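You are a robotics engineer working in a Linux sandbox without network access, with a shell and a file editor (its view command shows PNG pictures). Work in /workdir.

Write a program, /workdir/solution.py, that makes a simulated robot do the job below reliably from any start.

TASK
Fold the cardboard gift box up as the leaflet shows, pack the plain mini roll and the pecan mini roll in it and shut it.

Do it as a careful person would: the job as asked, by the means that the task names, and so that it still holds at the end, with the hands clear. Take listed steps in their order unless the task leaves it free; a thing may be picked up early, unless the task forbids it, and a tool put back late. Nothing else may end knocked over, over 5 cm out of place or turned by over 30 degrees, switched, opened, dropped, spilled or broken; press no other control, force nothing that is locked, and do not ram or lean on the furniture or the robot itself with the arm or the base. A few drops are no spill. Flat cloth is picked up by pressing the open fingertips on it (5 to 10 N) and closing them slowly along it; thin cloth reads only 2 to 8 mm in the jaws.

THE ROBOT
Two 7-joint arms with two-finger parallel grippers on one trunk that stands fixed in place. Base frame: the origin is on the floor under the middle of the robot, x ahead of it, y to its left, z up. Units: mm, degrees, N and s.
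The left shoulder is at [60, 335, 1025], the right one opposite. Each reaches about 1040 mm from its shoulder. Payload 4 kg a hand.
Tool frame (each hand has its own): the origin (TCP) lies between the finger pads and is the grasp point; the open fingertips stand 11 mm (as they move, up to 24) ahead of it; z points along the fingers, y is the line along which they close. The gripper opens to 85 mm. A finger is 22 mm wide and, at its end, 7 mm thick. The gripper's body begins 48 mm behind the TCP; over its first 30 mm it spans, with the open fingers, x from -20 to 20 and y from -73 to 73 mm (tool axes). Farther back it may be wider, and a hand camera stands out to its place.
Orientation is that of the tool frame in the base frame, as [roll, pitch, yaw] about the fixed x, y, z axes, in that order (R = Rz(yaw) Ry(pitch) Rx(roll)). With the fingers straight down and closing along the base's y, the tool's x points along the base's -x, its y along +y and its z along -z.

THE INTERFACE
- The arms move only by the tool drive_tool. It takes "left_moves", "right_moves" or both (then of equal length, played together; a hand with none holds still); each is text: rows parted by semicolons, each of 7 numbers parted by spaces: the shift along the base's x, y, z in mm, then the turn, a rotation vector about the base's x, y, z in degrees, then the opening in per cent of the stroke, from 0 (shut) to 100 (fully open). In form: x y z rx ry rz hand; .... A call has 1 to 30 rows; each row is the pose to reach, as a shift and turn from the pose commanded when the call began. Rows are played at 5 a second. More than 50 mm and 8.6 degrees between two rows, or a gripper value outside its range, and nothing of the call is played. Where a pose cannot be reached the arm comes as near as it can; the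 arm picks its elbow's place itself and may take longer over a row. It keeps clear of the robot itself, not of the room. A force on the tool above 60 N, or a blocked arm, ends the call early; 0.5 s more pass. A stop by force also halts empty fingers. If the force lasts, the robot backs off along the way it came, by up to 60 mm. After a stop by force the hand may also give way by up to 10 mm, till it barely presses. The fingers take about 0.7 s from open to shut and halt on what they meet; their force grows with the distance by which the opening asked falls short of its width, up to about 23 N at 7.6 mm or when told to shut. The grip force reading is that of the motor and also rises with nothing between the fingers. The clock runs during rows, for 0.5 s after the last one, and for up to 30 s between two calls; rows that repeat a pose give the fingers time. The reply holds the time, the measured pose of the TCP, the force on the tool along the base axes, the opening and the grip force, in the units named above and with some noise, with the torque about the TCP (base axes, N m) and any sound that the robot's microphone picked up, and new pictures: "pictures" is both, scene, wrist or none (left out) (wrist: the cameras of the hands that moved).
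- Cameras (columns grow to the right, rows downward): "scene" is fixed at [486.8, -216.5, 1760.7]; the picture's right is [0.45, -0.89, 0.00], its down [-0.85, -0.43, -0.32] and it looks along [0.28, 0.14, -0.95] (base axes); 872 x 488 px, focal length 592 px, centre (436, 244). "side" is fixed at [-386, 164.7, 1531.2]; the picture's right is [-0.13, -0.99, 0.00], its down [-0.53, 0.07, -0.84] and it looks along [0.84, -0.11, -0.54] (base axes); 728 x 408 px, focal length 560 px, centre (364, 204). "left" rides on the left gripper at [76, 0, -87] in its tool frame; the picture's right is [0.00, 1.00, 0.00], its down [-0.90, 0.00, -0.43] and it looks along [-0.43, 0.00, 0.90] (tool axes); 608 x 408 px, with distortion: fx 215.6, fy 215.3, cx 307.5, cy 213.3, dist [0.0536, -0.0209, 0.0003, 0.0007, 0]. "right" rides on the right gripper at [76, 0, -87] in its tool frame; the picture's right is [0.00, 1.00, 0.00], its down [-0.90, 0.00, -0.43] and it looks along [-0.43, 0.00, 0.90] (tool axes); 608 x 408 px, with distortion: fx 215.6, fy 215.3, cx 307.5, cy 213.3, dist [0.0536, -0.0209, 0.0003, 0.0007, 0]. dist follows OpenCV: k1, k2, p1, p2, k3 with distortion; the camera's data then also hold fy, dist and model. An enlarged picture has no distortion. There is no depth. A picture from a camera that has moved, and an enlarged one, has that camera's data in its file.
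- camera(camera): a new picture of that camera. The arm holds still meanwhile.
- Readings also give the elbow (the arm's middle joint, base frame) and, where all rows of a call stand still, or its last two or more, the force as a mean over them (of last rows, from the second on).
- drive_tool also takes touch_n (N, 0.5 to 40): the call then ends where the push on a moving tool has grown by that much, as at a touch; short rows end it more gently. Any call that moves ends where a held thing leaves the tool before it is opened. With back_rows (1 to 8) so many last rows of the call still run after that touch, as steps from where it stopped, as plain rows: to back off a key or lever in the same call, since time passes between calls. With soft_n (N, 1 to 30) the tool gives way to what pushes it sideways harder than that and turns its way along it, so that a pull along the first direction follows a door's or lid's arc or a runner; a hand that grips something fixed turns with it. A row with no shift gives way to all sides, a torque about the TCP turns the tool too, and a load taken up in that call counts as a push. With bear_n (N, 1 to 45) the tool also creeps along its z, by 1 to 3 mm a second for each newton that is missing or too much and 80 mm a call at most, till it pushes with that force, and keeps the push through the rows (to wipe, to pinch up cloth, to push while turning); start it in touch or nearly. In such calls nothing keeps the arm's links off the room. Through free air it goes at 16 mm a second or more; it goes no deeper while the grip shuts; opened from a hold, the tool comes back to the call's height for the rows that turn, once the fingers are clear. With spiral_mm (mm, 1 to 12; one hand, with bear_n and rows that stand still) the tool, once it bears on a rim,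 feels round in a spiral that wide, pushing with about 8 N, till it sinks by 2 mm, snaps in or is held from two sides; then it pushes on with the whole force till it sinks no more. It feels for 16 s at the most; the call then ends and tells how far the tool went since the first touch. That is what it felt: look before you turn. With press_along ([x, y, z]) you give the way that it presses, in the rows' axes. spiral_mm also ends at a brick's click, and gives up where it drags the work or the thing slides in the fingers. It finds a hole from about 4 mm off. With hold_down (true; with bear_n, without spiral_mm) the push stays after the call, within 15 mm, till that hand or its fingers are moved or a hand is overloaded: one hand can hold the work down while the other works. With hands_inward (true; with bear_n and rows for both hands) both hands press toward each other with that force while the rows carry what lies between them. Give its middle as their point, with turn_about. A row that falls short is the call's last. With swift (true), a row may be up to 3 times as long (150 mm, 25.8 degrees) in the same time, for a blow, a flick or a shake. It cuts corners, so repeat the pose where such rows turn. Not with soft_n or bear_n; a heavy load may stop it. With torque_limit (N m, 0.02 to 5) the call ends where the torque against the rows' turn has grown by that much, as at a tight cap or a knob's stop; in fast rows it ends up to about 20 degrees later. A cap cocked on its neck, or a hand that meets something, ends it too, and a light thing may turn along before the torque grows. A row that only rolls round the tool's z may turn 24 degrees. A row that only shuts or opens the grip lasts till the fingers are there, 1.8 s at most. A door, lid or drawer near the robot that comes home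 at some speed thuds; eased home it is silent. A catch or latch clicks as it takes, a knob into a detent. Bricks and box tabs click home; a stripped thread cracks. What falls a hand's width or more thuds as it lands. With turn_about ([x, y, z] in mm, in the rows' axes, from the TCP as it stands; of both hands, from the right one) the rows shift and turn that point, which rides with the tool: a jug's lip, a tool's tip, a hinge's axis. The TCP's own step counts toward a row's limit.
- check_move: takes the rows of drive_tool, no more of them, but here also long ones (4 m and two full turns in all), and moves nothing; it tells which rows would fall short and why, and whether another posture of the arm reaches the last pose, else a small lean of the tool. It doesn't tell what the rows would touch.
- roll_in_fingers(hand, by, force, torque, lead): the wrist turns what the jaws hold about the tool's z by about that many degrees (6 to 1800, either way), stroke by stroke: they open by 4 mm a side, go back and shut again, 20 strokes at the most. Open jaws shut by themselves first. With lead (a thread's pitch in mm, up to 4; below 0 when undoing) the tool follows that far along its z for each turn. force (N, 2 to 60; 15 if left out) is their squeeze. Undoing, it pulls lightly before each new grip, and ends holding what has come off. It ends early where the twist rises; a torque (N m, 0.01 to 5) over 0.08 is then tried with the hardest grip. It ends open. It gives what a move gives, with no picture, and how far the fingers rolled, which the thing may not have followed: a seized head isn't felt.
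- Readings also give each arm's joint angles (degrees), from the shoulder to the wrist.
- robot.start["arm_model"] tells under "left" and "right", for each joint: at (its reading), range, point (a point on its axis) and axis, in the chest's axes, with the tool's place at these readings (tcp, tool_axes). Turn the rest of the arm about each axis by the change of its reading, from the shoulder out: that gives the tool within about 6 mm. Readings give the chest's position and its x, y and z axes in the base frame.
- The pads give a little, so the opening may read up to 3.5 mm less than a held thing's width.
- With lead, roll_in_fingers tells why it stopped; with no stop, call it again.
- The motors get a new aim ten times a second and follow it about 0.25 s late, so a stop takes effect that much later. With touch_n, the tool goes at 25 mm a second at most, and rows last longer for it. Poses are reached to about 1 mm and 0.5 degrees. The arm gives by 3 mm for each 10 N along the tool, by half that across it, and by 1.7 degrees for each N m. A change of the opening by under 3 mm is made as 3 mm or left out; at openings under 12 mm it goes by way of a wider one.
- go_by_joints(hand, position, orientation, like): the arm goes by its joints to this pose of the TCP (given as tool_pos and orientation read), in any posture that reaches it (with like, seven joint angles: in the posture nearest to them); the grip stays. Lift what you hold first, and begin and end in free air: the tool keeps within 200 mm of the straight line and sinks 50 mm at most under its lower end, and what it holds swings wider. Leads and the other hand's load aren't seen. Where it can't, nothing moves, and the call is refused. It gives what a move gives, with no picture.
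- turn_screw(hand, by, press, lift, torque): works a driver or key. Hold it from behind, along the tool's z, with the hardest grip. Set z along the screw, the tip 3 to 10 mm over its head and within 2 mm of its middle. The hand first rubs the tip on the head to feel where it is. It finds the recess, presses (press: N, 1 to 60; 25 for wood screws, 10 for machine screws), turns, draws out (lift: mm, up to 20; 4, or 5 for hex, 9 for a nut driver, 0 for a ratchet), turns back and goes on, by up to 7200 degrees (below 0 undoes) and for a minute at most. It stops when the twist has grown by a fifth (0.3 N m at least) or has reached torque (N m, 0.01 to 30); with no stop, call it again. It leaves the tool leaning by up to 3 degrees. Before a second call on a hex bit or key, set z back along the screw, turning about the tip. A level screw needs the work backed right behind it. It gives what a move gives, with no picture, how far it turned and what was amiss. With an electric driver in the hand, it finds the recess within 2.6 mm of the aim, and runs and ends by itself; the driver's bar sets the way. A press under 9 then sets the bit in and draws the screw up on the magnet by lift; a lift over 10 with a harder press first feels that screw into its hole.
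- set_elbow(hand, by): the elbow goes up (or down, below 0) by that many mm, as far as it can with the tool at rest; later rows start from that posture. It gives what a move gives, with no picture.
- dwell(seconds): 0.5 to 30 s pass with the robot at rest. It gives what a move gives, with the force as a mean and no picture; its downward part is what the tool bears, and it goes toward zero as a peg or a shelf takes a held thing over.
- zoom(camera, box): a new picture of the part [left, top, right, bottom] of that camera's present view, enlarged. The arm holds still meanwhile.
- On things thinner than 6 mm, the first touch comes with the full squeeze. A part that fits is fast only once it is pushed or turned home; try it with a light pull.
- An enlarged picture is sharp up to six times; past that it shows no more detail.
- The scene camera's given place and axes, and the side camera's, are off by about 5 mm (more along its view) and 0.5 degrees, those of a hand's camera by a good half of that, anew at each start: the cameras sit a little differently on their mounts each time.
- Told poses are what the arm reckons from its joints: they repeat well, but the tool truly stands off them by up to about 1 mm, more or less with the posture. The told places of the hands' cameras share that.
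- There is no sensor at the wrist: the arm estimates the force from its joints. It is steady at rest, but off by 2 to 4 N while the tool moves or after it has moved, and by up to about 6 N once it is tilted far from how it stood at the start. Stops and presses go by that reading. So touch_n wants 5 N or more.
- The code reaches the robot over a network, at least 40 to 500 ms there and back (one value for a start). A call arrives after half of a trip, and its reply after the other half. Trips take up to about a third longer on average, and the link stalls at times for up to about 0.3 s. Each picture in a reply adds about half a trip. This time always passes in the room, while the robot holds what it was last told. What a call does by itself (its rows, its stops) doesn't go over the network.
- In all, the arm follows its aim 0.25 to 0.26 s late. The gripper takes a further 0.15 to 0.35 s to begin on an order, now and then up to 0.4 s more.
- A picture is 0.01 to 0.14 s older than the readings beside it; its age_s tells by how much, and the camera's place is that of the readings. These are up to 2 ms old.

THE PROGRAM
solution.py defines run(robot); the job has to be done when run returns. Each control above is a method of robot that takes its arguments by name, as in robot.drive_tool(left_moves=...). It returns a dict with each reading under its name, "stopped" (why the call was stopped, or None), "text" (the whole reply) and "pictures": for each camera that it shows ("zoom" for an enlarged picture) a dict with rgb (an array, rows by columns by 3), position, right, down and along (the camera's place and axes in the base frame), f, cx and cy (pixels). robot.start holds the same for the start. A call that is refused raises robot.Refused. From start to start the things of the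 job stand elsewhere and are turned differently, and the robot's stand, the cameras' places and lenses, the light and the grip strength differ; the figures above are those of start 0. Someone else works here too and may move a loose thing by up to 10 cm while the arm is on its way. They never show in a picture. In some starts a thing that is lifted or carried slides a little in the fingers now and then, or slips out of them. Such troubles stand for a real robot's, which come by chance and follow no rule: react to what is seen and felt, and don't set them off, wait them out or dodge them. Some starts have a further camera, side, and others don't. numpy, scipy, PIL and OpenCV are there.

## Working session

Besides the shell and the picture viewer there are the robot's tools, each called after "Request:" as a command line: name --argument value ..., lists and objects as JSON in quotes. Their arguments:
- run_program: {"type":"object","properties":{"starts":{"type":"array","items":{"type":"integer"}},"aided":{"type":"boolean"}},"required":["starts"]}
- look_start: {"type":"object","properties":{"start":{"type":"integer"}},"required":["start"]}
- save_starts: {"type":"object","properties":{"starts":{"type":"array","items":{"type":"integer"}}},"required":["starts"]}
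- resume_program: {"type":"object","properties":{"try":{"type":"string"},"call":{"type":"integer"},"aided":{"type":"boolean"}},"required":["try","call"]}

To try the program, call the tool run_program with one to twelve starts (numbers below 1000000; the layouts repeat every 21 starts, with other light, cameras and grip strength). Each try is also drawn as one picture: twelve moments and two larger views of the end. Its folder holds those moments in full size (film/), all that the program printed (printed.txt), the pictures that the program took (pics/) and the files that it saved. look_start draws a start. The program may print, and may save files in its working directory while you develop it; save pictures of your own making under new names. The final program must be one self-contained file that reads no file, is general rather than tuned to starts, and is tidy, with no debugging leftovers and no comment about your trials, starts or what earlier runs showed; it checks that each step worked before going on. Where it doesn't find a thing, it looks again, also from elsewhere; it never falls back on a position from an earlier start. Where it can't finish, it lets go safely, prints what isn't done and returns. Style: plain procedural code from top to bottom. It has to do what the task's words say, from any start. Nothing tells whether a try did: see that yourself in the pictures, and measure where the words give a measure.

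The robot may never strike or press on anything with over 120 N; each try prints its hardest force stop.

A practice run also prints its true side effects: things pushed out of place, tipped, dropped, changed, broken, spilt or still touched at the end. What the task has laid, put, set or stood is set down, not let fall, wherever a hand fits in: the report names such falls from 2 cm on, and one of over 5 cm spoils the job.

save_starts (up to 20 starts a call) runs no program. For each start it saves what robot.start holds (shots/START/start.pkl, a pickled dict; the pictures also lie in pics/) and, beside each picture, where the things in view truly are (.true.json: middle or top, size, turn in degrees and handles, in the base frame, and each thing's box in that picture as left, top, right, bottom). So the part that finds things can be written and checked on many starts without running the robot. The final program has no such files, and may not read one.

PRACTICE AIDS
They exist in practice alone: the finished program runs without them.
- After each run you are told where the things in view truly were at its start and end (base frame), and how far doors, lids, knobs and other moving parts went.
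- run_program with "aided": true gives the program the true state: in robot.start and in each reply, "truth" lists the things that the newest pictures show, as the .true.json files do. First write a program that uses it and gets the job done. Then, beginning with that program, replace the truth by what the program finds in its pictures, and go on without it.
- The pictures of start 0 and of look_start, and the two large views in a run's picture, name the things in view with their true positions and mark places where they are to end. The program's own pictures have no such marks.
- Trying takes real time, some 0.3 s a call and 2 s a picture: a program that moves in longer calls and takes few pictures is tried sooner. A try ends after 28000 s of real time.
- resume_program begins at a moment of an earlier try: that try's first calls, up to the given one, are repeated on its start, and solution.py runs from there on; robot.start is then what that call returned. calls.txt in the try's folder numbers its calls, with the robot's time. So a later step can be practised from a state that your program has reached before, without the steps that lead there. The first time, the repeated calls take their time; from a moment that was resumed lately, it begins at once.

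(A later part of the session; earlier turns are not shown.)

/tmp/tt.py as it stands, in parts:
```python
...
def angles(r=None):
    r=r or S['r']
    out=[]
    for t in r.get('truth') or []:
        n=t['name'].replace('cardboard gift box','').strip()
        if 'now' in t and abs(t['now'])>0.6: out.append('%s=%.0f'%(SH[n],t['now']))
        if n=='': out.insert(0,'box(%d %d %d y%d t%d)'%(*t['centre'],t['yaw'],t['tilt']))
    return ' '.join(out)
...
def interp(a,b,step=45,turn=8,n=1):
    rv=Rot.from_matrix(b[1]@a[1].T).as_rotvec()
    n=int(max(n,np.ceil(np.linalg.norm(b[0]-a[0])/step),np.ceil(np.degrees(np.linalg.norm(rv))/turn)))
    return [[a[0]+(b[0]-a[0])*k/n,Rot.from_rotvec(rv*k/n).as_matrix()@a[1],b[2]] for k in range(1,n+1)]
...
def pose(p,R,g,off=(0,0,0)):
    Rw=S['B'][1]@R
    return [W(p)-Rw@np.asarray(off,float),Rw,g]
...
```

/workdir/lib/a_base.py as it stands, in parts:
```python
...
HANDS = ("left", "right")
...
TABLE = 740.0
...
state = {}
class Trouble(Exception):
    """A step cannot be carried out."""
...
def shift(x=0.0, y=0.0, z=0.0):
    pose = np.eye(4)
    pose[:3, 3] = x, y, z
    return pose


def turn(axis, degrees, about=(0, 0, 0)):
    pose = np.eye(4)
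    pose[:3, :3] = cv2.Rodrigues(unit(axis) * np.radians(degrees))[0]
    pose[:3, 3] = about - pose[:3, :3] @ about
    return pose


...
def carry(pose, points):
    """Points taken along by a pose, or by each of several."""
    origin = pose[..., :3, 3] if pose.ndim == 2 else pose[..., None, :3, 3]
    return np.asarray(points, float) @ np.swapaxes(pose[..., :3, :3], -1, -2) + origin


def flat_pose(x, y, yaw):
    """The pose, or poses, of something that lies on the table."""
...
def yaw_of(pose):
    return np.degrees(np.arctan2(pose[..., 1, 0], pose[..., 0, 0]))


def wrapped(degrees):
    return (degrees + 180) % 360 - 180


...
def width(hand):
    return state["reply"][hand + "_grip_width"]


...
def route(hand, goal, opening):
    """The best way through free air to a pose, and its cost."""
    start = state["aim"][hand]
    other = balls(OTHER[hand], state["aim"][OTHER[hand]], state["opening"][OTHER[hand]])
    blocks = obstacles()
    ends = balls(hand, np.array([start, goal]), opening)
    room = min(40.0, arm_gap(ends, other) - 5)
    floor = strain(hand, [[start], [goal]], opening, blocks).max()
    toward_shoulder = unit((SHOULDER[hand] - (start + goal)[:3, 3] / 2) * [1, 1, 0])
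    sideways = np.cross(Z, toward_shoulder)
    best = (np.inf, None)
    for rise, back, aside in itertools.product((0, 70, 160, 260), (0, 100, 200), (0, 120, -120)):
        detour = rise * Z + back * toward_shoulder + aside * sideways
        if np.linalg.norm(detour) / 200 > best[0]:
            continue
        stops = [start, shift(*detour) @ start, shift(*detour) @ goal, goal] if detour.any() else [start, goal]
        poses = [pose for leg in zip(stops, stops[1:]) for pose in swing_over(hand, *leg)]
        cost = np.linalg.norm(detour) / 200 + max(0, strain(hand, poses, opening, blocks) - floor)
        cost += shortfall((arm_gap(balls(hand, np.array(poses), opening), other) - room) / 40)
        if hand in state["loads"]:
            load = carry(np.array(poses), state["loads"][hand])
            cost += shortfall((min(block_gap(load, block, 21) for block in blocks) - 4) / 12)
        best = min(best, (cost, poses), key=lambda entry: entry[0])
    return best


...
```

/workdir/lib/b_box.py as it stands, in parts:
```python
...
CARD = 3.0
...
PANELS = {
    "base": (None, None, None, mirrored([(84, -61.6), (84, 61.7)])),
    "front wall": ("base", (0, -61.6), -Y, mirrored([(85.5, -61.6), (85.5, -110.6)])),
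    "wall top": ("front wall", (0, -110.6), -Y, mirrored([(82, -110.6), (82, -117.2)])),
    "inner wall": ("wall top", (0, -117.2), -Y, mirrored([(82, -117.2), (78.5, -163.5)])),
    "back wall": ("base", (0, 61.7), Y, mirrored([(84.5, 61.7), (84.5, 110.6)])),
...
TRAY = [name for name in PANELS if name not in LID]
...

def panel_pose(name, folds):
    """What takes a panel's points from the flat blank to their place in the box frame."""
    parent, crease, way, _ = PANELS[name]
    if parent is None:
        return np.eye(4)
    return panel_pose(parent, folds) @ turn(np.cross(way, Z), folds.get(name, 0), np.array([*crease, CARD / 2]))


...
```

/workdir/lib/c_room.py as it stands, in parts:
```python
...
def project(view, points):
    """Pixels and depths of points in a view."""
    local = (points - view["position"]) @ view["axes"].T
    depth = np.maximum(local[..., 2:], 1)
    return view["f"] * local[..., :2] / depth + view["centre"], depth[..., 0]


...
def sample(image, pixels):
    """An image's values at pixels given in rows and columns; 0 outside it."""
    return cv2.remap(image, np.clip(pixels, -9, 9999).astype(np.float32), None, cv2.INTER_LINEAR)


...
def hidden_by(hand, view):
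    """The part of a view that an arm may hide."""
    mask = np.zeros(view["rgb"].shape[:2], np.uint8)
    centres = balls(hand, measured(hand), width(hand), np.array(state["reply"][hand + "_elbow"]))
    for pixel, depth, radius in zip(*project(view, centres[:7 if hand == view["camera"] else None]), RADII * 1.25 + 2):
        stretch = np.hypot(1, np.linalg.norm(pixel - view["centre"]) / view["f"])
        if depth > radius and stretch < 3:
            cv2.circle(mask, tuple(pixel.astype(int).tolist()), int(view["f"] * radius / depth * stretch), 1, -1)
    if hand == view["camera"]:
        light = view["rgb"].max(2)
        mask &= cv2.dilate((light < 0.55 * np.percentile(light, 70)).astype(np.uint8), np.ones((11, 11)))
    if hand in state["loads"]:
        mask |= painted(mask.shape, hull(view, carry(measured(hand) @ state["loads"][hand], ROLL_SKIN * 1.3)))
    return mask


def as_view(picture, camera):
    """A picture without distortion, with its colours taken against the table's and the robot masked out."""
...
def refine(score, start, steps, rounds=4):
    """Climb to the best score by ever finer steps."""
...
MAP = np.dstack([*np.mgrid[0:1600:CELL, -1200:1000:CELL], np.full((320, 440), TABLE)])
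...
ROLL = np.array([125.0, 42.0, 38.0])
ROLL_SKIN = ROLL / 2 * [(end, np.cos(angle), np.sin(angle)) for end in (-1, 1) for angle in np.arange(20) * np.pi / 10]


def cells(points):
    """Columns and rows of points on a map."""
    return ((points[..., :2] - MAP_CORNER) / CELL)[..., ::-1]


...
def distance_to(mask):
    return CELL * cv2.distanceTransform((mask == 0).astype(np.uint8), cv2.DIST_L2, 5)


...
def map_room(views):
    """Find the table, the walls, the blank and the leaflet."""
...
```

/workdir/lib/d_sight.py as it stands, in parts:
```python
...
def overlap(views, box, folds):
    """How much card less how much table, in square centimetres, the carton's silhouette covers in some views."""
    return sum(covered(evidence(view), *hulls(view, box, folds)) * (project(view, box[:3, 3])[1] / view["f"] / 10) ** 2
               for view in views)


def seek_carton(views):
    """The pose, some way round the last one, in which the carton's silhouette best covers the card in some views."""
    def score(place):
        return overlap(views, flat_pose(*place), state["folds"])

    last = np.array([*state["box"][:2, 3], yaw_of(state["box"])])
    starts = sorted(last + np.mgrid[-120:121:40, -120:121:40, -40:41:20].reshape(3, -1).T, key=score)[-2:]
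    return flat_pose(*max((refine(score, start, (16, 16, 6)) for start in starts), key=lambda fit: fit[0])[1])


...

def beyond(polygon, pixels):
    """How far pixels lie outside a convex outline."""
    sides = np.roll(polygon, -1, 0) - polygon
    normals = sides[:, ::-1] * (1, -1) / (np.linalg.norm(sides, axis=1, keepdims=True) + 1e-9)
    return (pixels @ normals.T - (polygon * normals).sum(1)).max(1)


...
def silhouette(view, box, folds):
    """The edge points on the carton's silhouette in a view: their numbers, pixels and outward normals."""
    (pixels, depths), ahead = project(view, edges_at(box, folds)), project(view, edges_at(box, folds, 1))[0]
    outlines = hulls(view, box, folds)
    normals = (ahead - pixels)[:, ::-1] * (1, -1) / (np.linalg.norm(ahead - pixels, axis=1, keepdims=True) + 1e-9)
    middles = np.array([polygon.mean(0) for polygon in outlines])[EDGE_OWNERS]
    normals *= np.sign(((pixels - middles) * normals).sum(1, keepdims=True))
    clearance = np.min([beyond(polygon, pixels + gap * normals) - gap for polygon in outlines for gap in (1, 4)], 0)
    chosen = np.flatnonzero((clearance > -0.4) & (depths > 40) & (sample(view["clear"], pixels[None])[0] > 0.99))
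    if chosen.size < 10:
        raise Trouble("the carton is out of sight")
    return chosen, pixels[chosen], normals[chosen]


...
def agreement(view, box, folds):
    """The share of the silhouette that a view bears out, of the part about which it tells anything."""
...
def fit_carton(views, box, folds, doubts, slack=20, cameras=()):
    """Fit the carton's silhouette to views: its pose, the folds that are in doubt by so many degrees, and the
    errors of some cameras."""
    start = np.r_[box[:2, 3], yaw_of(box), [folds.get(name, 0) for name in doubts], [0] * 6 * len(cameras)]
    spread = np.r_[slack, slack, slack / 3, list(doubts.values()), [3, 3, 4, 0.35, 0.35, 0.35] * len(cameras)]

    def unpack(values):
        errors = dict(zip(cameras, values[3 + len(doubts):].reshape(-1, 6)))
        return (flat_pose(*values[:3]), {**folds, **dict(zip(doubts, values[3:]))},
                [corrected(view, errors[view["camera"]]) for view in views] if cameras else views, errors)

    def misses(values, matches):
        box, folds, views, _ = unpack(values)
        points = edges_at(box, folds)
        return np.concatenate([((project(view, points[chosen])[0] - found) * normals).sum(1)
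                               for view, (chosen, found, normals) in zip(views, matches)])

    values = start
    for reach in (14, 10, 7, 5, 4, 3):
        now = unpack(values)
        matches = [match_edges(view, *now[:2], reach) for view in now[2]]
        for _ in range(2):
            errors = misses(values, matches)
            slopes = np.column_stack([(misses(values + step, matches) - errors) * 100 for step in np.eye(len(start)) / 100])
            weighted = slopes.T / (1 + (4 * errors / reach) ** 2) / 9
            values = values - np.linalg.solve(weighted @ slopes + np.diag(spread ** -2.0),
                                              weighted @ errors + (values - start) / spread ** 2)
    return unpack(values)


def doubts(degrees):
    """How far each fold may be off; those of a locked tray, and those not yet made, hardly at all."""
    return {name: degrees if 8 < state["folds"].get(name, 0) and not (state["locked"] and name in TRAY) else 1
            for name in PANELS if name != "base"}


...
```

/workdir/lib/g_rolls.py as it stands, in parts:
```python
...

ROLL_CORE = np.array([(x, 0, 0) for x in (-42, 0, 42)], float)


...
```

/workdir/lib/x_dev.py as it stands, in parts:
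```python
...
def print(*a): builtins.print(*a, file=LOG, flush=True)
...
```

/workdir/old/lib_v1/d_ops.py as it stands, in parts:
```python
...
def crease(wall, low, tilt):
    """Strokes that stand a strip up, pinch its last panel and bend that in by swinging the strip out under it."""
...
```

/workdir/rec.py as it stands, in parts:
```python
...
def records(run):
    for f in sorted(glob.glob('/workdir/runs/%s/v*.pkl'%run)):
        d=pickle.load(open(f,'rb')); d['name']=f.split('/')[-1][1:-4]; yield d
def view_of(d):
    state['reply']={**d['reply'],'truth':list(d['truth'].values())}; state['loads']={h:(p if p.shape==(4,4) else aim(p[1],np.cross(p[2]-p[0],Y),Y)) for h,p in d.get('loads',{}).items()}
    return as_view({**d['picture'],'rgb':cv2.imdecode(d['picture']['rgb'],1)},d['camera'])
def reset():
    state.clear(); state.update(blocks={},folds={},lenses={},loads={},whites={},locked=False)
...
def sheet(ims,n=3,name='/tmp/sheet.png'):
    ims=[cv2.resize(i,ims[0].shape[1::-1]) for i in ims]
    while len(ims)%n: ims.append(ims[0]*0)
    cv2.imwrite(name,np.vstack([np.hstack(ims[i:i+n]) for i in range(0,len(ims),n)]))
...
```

```bash
cd /workdir; python - <<'E'
s=open('lib/d_sight.py').read()

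a=s.index('def seek_carton'); b=s.index('def beyond')
s=s[:a]+'''NEIGHBOURS = np.mgrid[-1:2, -1:2, -1:2].reshape(3, -1).T


def displaced(views, box):
    """Whether some views are explained clearly better by a carton that stands a little aside."""
    scores = [overlap(views, flat_pose(*place), state["folds"]) for place in place_of(box) + NEIGHBOURS * (12, 12, 4)]
    return max(scores) > overlap(views, box, state["folds"]) + 5


def seek_carton(views):
    """The pose, some way round the last one, in which the carton's silhouette best covers the card in some views."""
    def score(place):
        return overlap(views, flat_pose(*place), state["folds"])

    starts = place_of(state["box"]) + np.mgrid[-120:121:40, -120:121:40, -40:41:20].reshape(3, -1).T
    return flat_pose(*max((refine(score, start, (16, 16, 6)) for start in sorted(starts, key=score)[-2:]),
                          key=lambda fit: fit[0])[1])


def merit(views, box, folds):
    """How well some views are explained by a carton, less how far its folds are from those expected."""
    return overlap(views, box, folds) - sum(abs(angle - fold(name)) for name, angle in folds.items()) / 40


def scan_folds(views, box):
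    """The folds that best explain some views, trying each group of free panels at all angles."""
    groups = [("back wall", "lid"), ("flap",), ("left wing",), ("right wing",)]
    if not state["locked"]:
        groups += [(name,) for name in TRAY if "side" in name or "ear" in name] + [("front wall", "inner wall")]
    folds = state["folds"]
    for group in groups:
        options = [{**folds, **dict(zip(group, angles))} for angles in itertools.product(range(0, 101, 10), repeat=len(group))]
        best = max(options, key=lambda option: merit(views, box, option))
        if merit(views, box, best) > merit(views, box, folds) + 1.5:
            folds = best
    return folds


'''+s[b:]

s=s.replace('''    if chosen.size < 10:
        raise Trouble("the carton is out of sight")
''','')
s=s.replace("start = np.r_[box[:2, 3], yaw_of(box), [folds","start = np.r_[place_of(box), [folds")

a=s.index('def doubts')
s=s[:a]+'''def doubts(folds, degrees):
    """How far each fold may be off; those of a locked tray, and those not yet made, hardly at all."""
    return {name: degrees if abs(folds.get(name, 0)) > 8 and not (state["locked"] and name in TRAY) else 1
            for name in PANELS if name != "base"}


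def recognise(scene, close):
    """Work out from two views how the carton stands and is folded. Tells whether they bear that out."""
    views, fits = [scene, close], []
    for box in [state["box"]] + ([seek_carton(views)] if displaced(views, state["box"]) else []):
        box = fit_carton([close], box, state["folds"], doubts(state["folds"], 4))[0]
        folds = scan_folds(views, box)
        fits.append(fit_carton([close], box, folds, doubts(folds, 8))[:2])
    box, folds = max(fits, key=lambda fit: merit(views, *fit))
    sure = agreement(close, box, folds) > 0.8
    state.update(box=box, folds=folds if sure else state["folds"])
    return sure


# ---------------------------------------------------------------- finding the rolls
# A roll's frame lies at its middle, with x along it.

# Each roll's paper band: its tint and half its width.
BANDS = {"plain": ((0.25, -0.29), 16), "pecan": ((0.0, -0.62), 14)}
BOARD = 8.0
SKIN_X, SKIN_ANGLE = (part.ravel() for part in np.meshgrid(np.arange(-61, 62, 2), np.radians(np.arange(0, 360, 10))))
SKIN_NORMALS = np.c_[0 * SKIN_X, np.cos(SKIN_ANGLE), np.sin(SKIN_ANGLE)]
SKIN = SKIN_NORMALS * ROLL / 2 + np.outer(SKIN_X, X)


def roll_marks(view, name):
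    """For each pixel, from -1 to 1: how like a roll's band it is, and how like its cake."""
    if name not in view:
        band = np.clip((0.22 - np.linalg.norm(view["tint"] - BANDS[name][0], axis=2)) / 0.08, -1, 1)
        cake = np.interp(view["tint"] @ (1, -1), (0.7, 1.0, 1.2, 1.5), (-1, 0, 0, 1))
        view[name] = [(mark * (view["clear"] > 0.99)).astype(np.float32) for mark in (band, cake)]
    return view[name]


def roll_match(view, name, roll):
    """How well a roll's band and its cake, each 1 at best, are seen where a pose puts them."""
    points = carry(roll, SKIN)
    rays = view["position"] - points
    facing = np.maximum((SKIN_NORMALS @ roll[:3, :3].T * rays).sum(1) / np.linalg.norm(rays, axis=1), 0)
    pixels, banded = project(view, points)[0][None], abs(SKIN_X) < BANDS[name][1]
    return np.array([np.average(sample(mark, pixels)[0], weights=facing * part + 1e-9)
                     for mark, part in zip(roll_marks(view, name), (banded, ~banded))])


def fit_roll(views, name, roll):
    """The pose near a given one, at its height, that best fits a roll in some views, and the worse part's match."""
    def posed(place):
        return shift(z=roll[2, 3] - TABLE) @ flat_pose(*place)

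    def match(place):
        return np.array([roll_match(view, name, posed(place)) for view in views])

    place = refine(lambda place: match(place).sum(), place_of(roll), (4, 4, 4))[1]
    return match(place).min(1).max(), posed(place)


def spot_roll(view, name):
    """Search all the table in a view for a roll: how well it matches, and its pose."""
    band, cake = (cv2.blur(sample(mark, project(view, MAP + (0, 0, ROLL[2]))[0]), (3, 3)) for mark in roll_marks(view, name))
    spots = MAP[(band > 0) & (distance_to(cake > 0.2) < 30) & (state["inside"] > 0)][:1500]
    if not len(spots):
        return 0, None
    poses = np.concatenate([flat_pose(*spots[:, :2].T, yaw) for yaw in range(0, 180, 10)])
    middle, *ends = (sample(mark, cells(carry(poses, [(x, y, 0) for x in places for y in (-9, 0, 9)]))).mean(1)
                     for mark, places in ((band, (-6, 6)), (cake, (-50, -38, -26)), (cake, (26, 38, 50))))
    roll = poses[np.argmax(middle + np.min(ends, 0) + np.mean(ends, 0))]
    rise = np.cross(Z, np.cross(roll[:3, 3] + ROLL[2] * Z - view["position"], Z)) / (view["position"][2] - TABLE - ROLL[2])
    return settle_roll(view, name, shift(*rise * (ROLL[2] / 2 - BOARD)) @ roll)


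def settle_roll(view, name, roll):
    """Fit a roll as lying on the board or, where the table shows right beside it, on the table or in the carton."""
    match, roll = fit_roll([view], name, shift(z=TABLE + BOARD + ROLL[2] / 2 - roll[2, 3]) @ roll)
    beside = carry(roll, [(x, y, -ROLL[2] / 2) for x in range(-50, 51, 10) for y in (-27, 27)])
    if in_tray(roll) or np.mean(sample(view["blue"], project(view, beside)[0][None]) < -0.2) < 0.75:
        return fit_roll([view], name, shift(z=CARD * in_tray(roll) - BOARD) @ roll)
    return match, roll


def in_tray(roll):
    """Whether a roll lies with both its ends inside the carton's walls."""
    ends = carry(np.linalg.inv(state["box"]) @ roll, [(-ROLL[0] / 2, 0, 0), (ROLL[0] / 2, 0, 0)])
    return bool((abs(ends[:, :2]) < (84, 50)).all())
'''
open('lib/d_sight.py','w').write(s)

s=open('lib/a_base.py').read()
s=s.replace('''def wrapped(''','''def place_of(pose):
    return np.array([*pose[:2, 3], yaw_of(pose)])


def wrapped(''')
s=s.replace('''load = carry(np.array(poses), state["loads"][hand])''','''load = carry(np.array(poses) @ state["loads"][hand], ROLL_CORE)''')
open('lib/a_base.py','w').write(s)

s=open('lib/b_box.py').read()
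s=s.replace('''def panel_pose(''','''def fold(name):
    """How far a panel is known to be bent at its crease."""
    return state["folds"].get(name, 0)


def panel_pose(''')
open('lib/b_box.py','w').write(s)

s=open('lib/c_room.py').read()
s=s.replace('''    return cv2.remap(image, np.clip(pixels, -9, 9999).astype(np.float32), None, cv2.INTER_LINEAR)''','''    if pixels.size == 0:
        return np.zeros(pixels.shape[:-1])
    return cv2.remap(image, np.clip(pixels, -9, 9999).astype(np.float32), None, cv2.INTER_LINEAR)''')
s=s.replace('''ROLL_SKIN = ROLL / 2 * [(end, np.cos(angle), np.sin(angle)) for end in (-1, 1) for angle in np.arange(20) * np.pi / 10]
''','''ROLL_CORE = np.array([(x, 0, 0) for x in (-42, 0, 42)], float)
''')
s=s.replace("ROLL_SKIN * 1.3","SKIN * 1.3")
open('lib/c_room.py','w').write(s)
E
cat > t_roll.py <<'E'
exec(open('/workdir/rec.py').read())
import json
def tpose(t): return shift(z=t['centre'][2]-740)@flat_pose(*t['centre'][:2],t['yaw'])
def err(r,t):
    T=tpose(t); return np.r_[carry(np.linalg.inv(T),r[:3,3]),(yaw_of(r)-t['yaw']+90)%180-90]
if 's' in sys.argv[1]:
  for n in range(21):
    reset(); s=pickle.load(open(f'/workdir/shots/{n}/start.pkl','rb')); state['reply']=s
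    T={t['name']:t for f in glob.glob(f'/workdir/shots/{n}/pics/*.true.json') for t in (lambda d:d if isinstance(d,list) else d.get('things',d))(json.load(open(f)))}
    V={c:as_view(p,c) for c,p in s['pictures'].items()}; map_room(list(V.values())); out=[]; t=time.time()
    for name in BANDS:
        m,r=spot_roll(V['scene'],name); out+=['|','%.2f'%m,None if r is None else err(r,T[name+' mini roll']),None if r is None else (roll_match(V['scene'],name,r)*100).round()]
    print(n,*out,'%.1fs'%(time.time()-t))
if 'w' in sys.argv[1]:
  for run in ('067_start0','067_start6','067_start16','067_start17'):
    reset(); R=list(records(run)); map_room([view_of(d) for d in R[:4]])
    for d in R:
        if d['camera'] not in HANDS or d['tag'] not in('find','check'): continue
        v=view_of(d)
        for name in BANDS:
            t=d['truth'].get(name+' mini roll')
            if t and np.linalg.norm(project(v,np.array(t['centre']))[0]-v['centre'])<110:
                m,r=settle_roll(v,name,shift(5,-6)@tpose(t)@turn(Z,6)); print(run,d['name'],d['tag'],name,'%.2f'%m,err(r,t),(roll_match(v,name,r)*100).round(),t['centre'][2])
E
python t_roll.py sw
```

```text
0 | 0.28 [1.  0.5 0.  0. ] [99. 28.] | 0.30 [ 1.6  2.2  0.  -0.5] [63. 30.] 0.1s
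1 | 0.41 [-1.   3.4  0.   0.5] [98. 41.] | 0.22 [ 0.3  4.7  0.  -0.5] [22. 36.] 0.1s
2 | 0.46 [-2.2  0.4  0.   0. ] [99. 46.] | 0.47 [-1.6  0.5  0.   0. ] [60. 47.] 0.1s
3 | 0.39 [  5.5 -12.8   0.   -1. ] [97. 39.] | 0.47 [  4.6 -12.6   0.    1. ] [50. 47.] 0.2s
4 | 0.33 [-4.5  3.4  0.  -0.5] [99. 33.] | 0.32 [-4.2  1.3  0.   0.5] [58. 32.] 0.2s
5 | 0.51 [-1.3 -1.6  0.  -0.5] [98. 51.] | 0.17 [-2.6 -0.8  0.   0.5] [17. 22.] 0.2s
6 | 0.56 [ 4.2  0.8  0.  -0.5] [99. 56.] | 0.52 [ 5.7 -1.2  0.   0.5] [52. 57.] 0.2s
7 | 0.26 [ 6.8 -1.6  0.   0. ] [97. 26.] | 0.00 None None 0.1s
8 | 0.33 [-6.5  2.3  0.  -1.5] [97. 33.] | 0.43 [-7.8  1.6  0.   1. ] [48. 43.] 0.2s
9 | 0.46 [-12.   -3.6   0.    0.5] [95. 46.] | 0.26 [-10.4  -2.5   0.   -2. ] [37. 26.] 0.2s
10 | 0.61 [-6.8 12.3  0.  -0.5] [98. 61.] | 0.51 [-7.6 11.8  0.  -0.5] [51. 60.] 0.2s
11 | -0.51 [164.8  -4.4   0.   -5. ] [-51.  45.] | 0.55 [ 4.3  2.   0.  -1.5] [55. 60.] 0.2s
12 | 0.20 [ 3.9 -5.3  0.   1.5] [97. 20.] | 0.15 [ 2.6 -6.1  0.  -1. ] [40. 15.] 0.2s
13 | 0.54 [-6.   1.8  0.   1. ] [96. 54.] | 0.48 [-6.7  1.6  0.   1. ] [54. 48.] 0.2s
14 | 0.02 [21.6 19.8 -8.  10. ] [2. 8.] | 0.00 None None 0.2s
15 | 0.42 [-10.8   8.8   0.   -0.5] [98. 42.] | 0.12 [-13.7   9.    0.   -2.5] [12. 29.] 0.2s
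16 | 0.63 [-4.8 -2.6  0.   0.5] [99. 63.] | 0.63 [-3.5 -2.6  0.   0. ] [68. 63.] 0.2s
17 | 0.34 [-3.7 -2.4  0.   0.5] [99. 34.] | 0.36 [-3.6 -3.2  0.  -0.5] [59. 36.] 0.1s
18 | 0.37 [14.8 -6.3  0.  -0.5] [97. 37.] | 0.38 [12.4 -5.3  0.  -1. ] [64. 38.] 0.1s
19 | 0.52 [-1.   6.7  0.  -1. ] [98. 52.] | 0.45 [-0.6  4.8  0.  -0.5] [45. 51.] 0.1s
20 | 0.53 [-6.5  0.9  0.   1. ] [98. 53.] | 0.51 [-7.   2.1  0.   1. ] [51. 57.] 0.1s
```

```bash
cd /workdir; cat > /tmp/a.py <<'E'
exec(open('/workdir/rec.py').read())
import json
print([(d['name'],d['tag']) for d in records('067_start6')])
ims=[]
for n in (7,11,14,5,15,12):
    reset(); s=pickle.load(open(f'/workdir/shots/{n}/start.pkl','rb')); state['reply']=s
    T={t['name']:t for f in glob.glob(f'/workdir/shots/{n}/pics/*.true.json') for t in (lambda d:d if isinstance(d,list) else d.get('things',d))(json.load(open(f)))}
    v=as_view(s['pictures']['scene'],'scene'); p=project(v,(np.array(T['plain mini roll']['centre'])+T['pecan mini roll']['centre'])/2)[0]
    im=v['rgb'][...,::-1].astype(np.uint8).copy(); im[v['clear']<1]//=2
    ims.append(cv2.warpAffine(im,np.array([[.6,0,p[0]-105],[0,.6,p[1]-105]]),(350,350),flags=cv2.WARP_INVERSE_MAP|cv2.INTER_CUBIC))
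sheet(ims,3)
E
python /tmp/a.py
```

```text
[('0000_left', None), ('0000_right', None), ('0000_scene', None), ('0000_side', None), ('0008_scene', None), ('0011_right', None), ('0014_right', None), ('0028_scene', None), ('0031_right', None), ('0034_right', None), ('0051_scene', None), ('0052_scene', None), ('0055_right', None), ('0058_right', None), ('0071_scene', None), ('0073_left', None), ('0076_left', None), ('0092_scene', None)]
```

View /tmp/sheet.png

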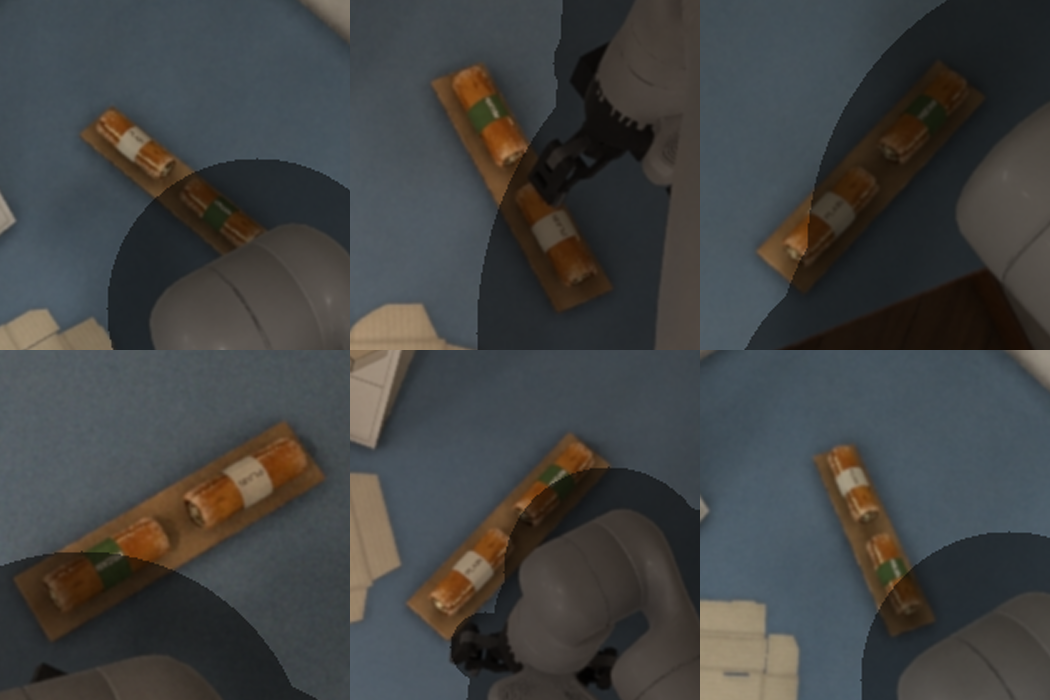

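```bash
cd /workdir; python - <<'E'
s=open('lib/d_sight.py').read()
s=s.replace('''        band = np.clip((0.22 - np.linalg.norm(view["tint"] - BANDS[name][0], axis=2)) / 0.08, -1, 1)
''','''        like = {kind: np.clip((0.22 - np.linalg.norm(view["tint"] - tint, axis=2)) / 0.08, -1, 1)
                for kind, (tint, _) in BANDS.items()}
        band = np.maximum(like[name], np.minimum(like["plain"], 0))
''')
s=s.replace("how like a roll's band it is, and how like its cake.\"\"\"","how like a roll's band (with its white print) it is, and how like its cake.\"\"\"")
open('lib/d_sight.py','w').write(s)
E
sed -i "s/ or d\['tag'\] not in('find','check')//" t_roll.py; python t_roll.py w;  python t_roll.py s | cut -c1-120 | head -8
```

```text
067_start0 0012_right None plain 0.34 [ 3.7 -2.9  0.   1.5] [100.  34.] 767.0
067_start0 0012_right None pecan 0.35 [ 9.3  2.3  0.  -7.5] [36. 35.] 767.0
067_start0 0014_right None plain 0.21 [ 3.5 -2.4  0.   1. ] [92. 21.] 767.0
067_start6 0000_right None plain 0.38 [ 2.  11.7  0.   1.5] [70. 38.] 767.0
067_start6 0011_right None plain 0.60 [-0.1 -4.5  0.   0. ] [100.  60.] 767.0
067_start6 0014_right None plain 0.59 [-5.3  3.1  0.  -0.5] [99. 59.] 767.0
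067_start6 0031_right None plain 0.33 [-1.2 -4.4  0.   1.5] [100.  33.] 759.0
067_start6 0034_right None plain 0.34 [-5.3  3.1  0.  -1. ] [98. 34.] 759.0
067_start6 0055_right None pecan 0.61 [-0.1 -5.   0.  -0.5] [82. 61.] 767.0
067_start6 0058_right None pecan 0.43 [-7.2  2.4  0.  -0.5] [74. 43.] 767.0
067_start6 0073_left None pecan 0.30 [-0.1  1.6  0.   1. ] [73. 30.] 759.0
067_start6 0076_left None pecan 0.36 [0.5 1.9 0.  0. ] [75. 36.] 759.0
067_start16 0012_right None plain 0.59 [2.6 4.7 0.  0.5] [100.  59.] 767.0
067_start16 0015_right None plain 0.63 [ 1.1 -1.4  0.  -0.5] [99. 63.] 767.0
067_start16 0015_right None pecan 0.49 [ 4.2 -2.1  0.  -3. ] [64. 49.] 767.0
067_start17 0012_right None plain 0.42 [-1.2 -2.2  0.  -1. ] [99. 42.] 767.0
067_start17 0015_left None plain 0.50 [-1.3 -3.3  0.  -0.5] [96. 50.] 767.0
067_start17 0015_left None pecan 0.13 [-4.5 -3.8  0.   3.5] [21. 13.] 767.0
0 | 0.28 [1.  0.5 0.  0. ] [99. 28.] | 0.30 [ 1.8  1.7  0.  -0.5] [76. 30.] 0.2s
1 | 0.41 [-1.   3.4  0.   0.5] [98. 41.] | 0.32 [-0.1  4.9  0.  -1. ] [32. 36.] 0.2s
2 | 0.46 [-2.2  0.4  0.   0. ] [99. 46.] | 0.47 [-1.6  0.5  0.   0. ] [70. 47.] 0.2s
3 | 0.39 [  5.5 -12.8   0.   -1. ] [97. 39.] | 0.47 [  4.9 -13.5   0.   -0.5] [64. 47.] 0.2s
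4 | 0.33 [-4.5  3.4  0.  -0.5] [99. 33.] | 0.32 [-4.4  1.   0.   0. ] [72. 32.] 0.2s
5 | 0.51 [-1.3 -1.6  0.  -0.5] [98. 51.] | 0.18 [-2.9 -0.4  0.  -1. ] [18. 22.] 0.2s
6 | 0.56 [ 4.2  0.8  0.  -0.5] [99. 56.] | 0.57 [ 5.7 -0.8  0.   1. ] [66. 57.] 0.2s
7 | 0.26 [ 6.8 -1.6  0.   0. ] [97. 26.] | 0.00 None None 0.1s
```

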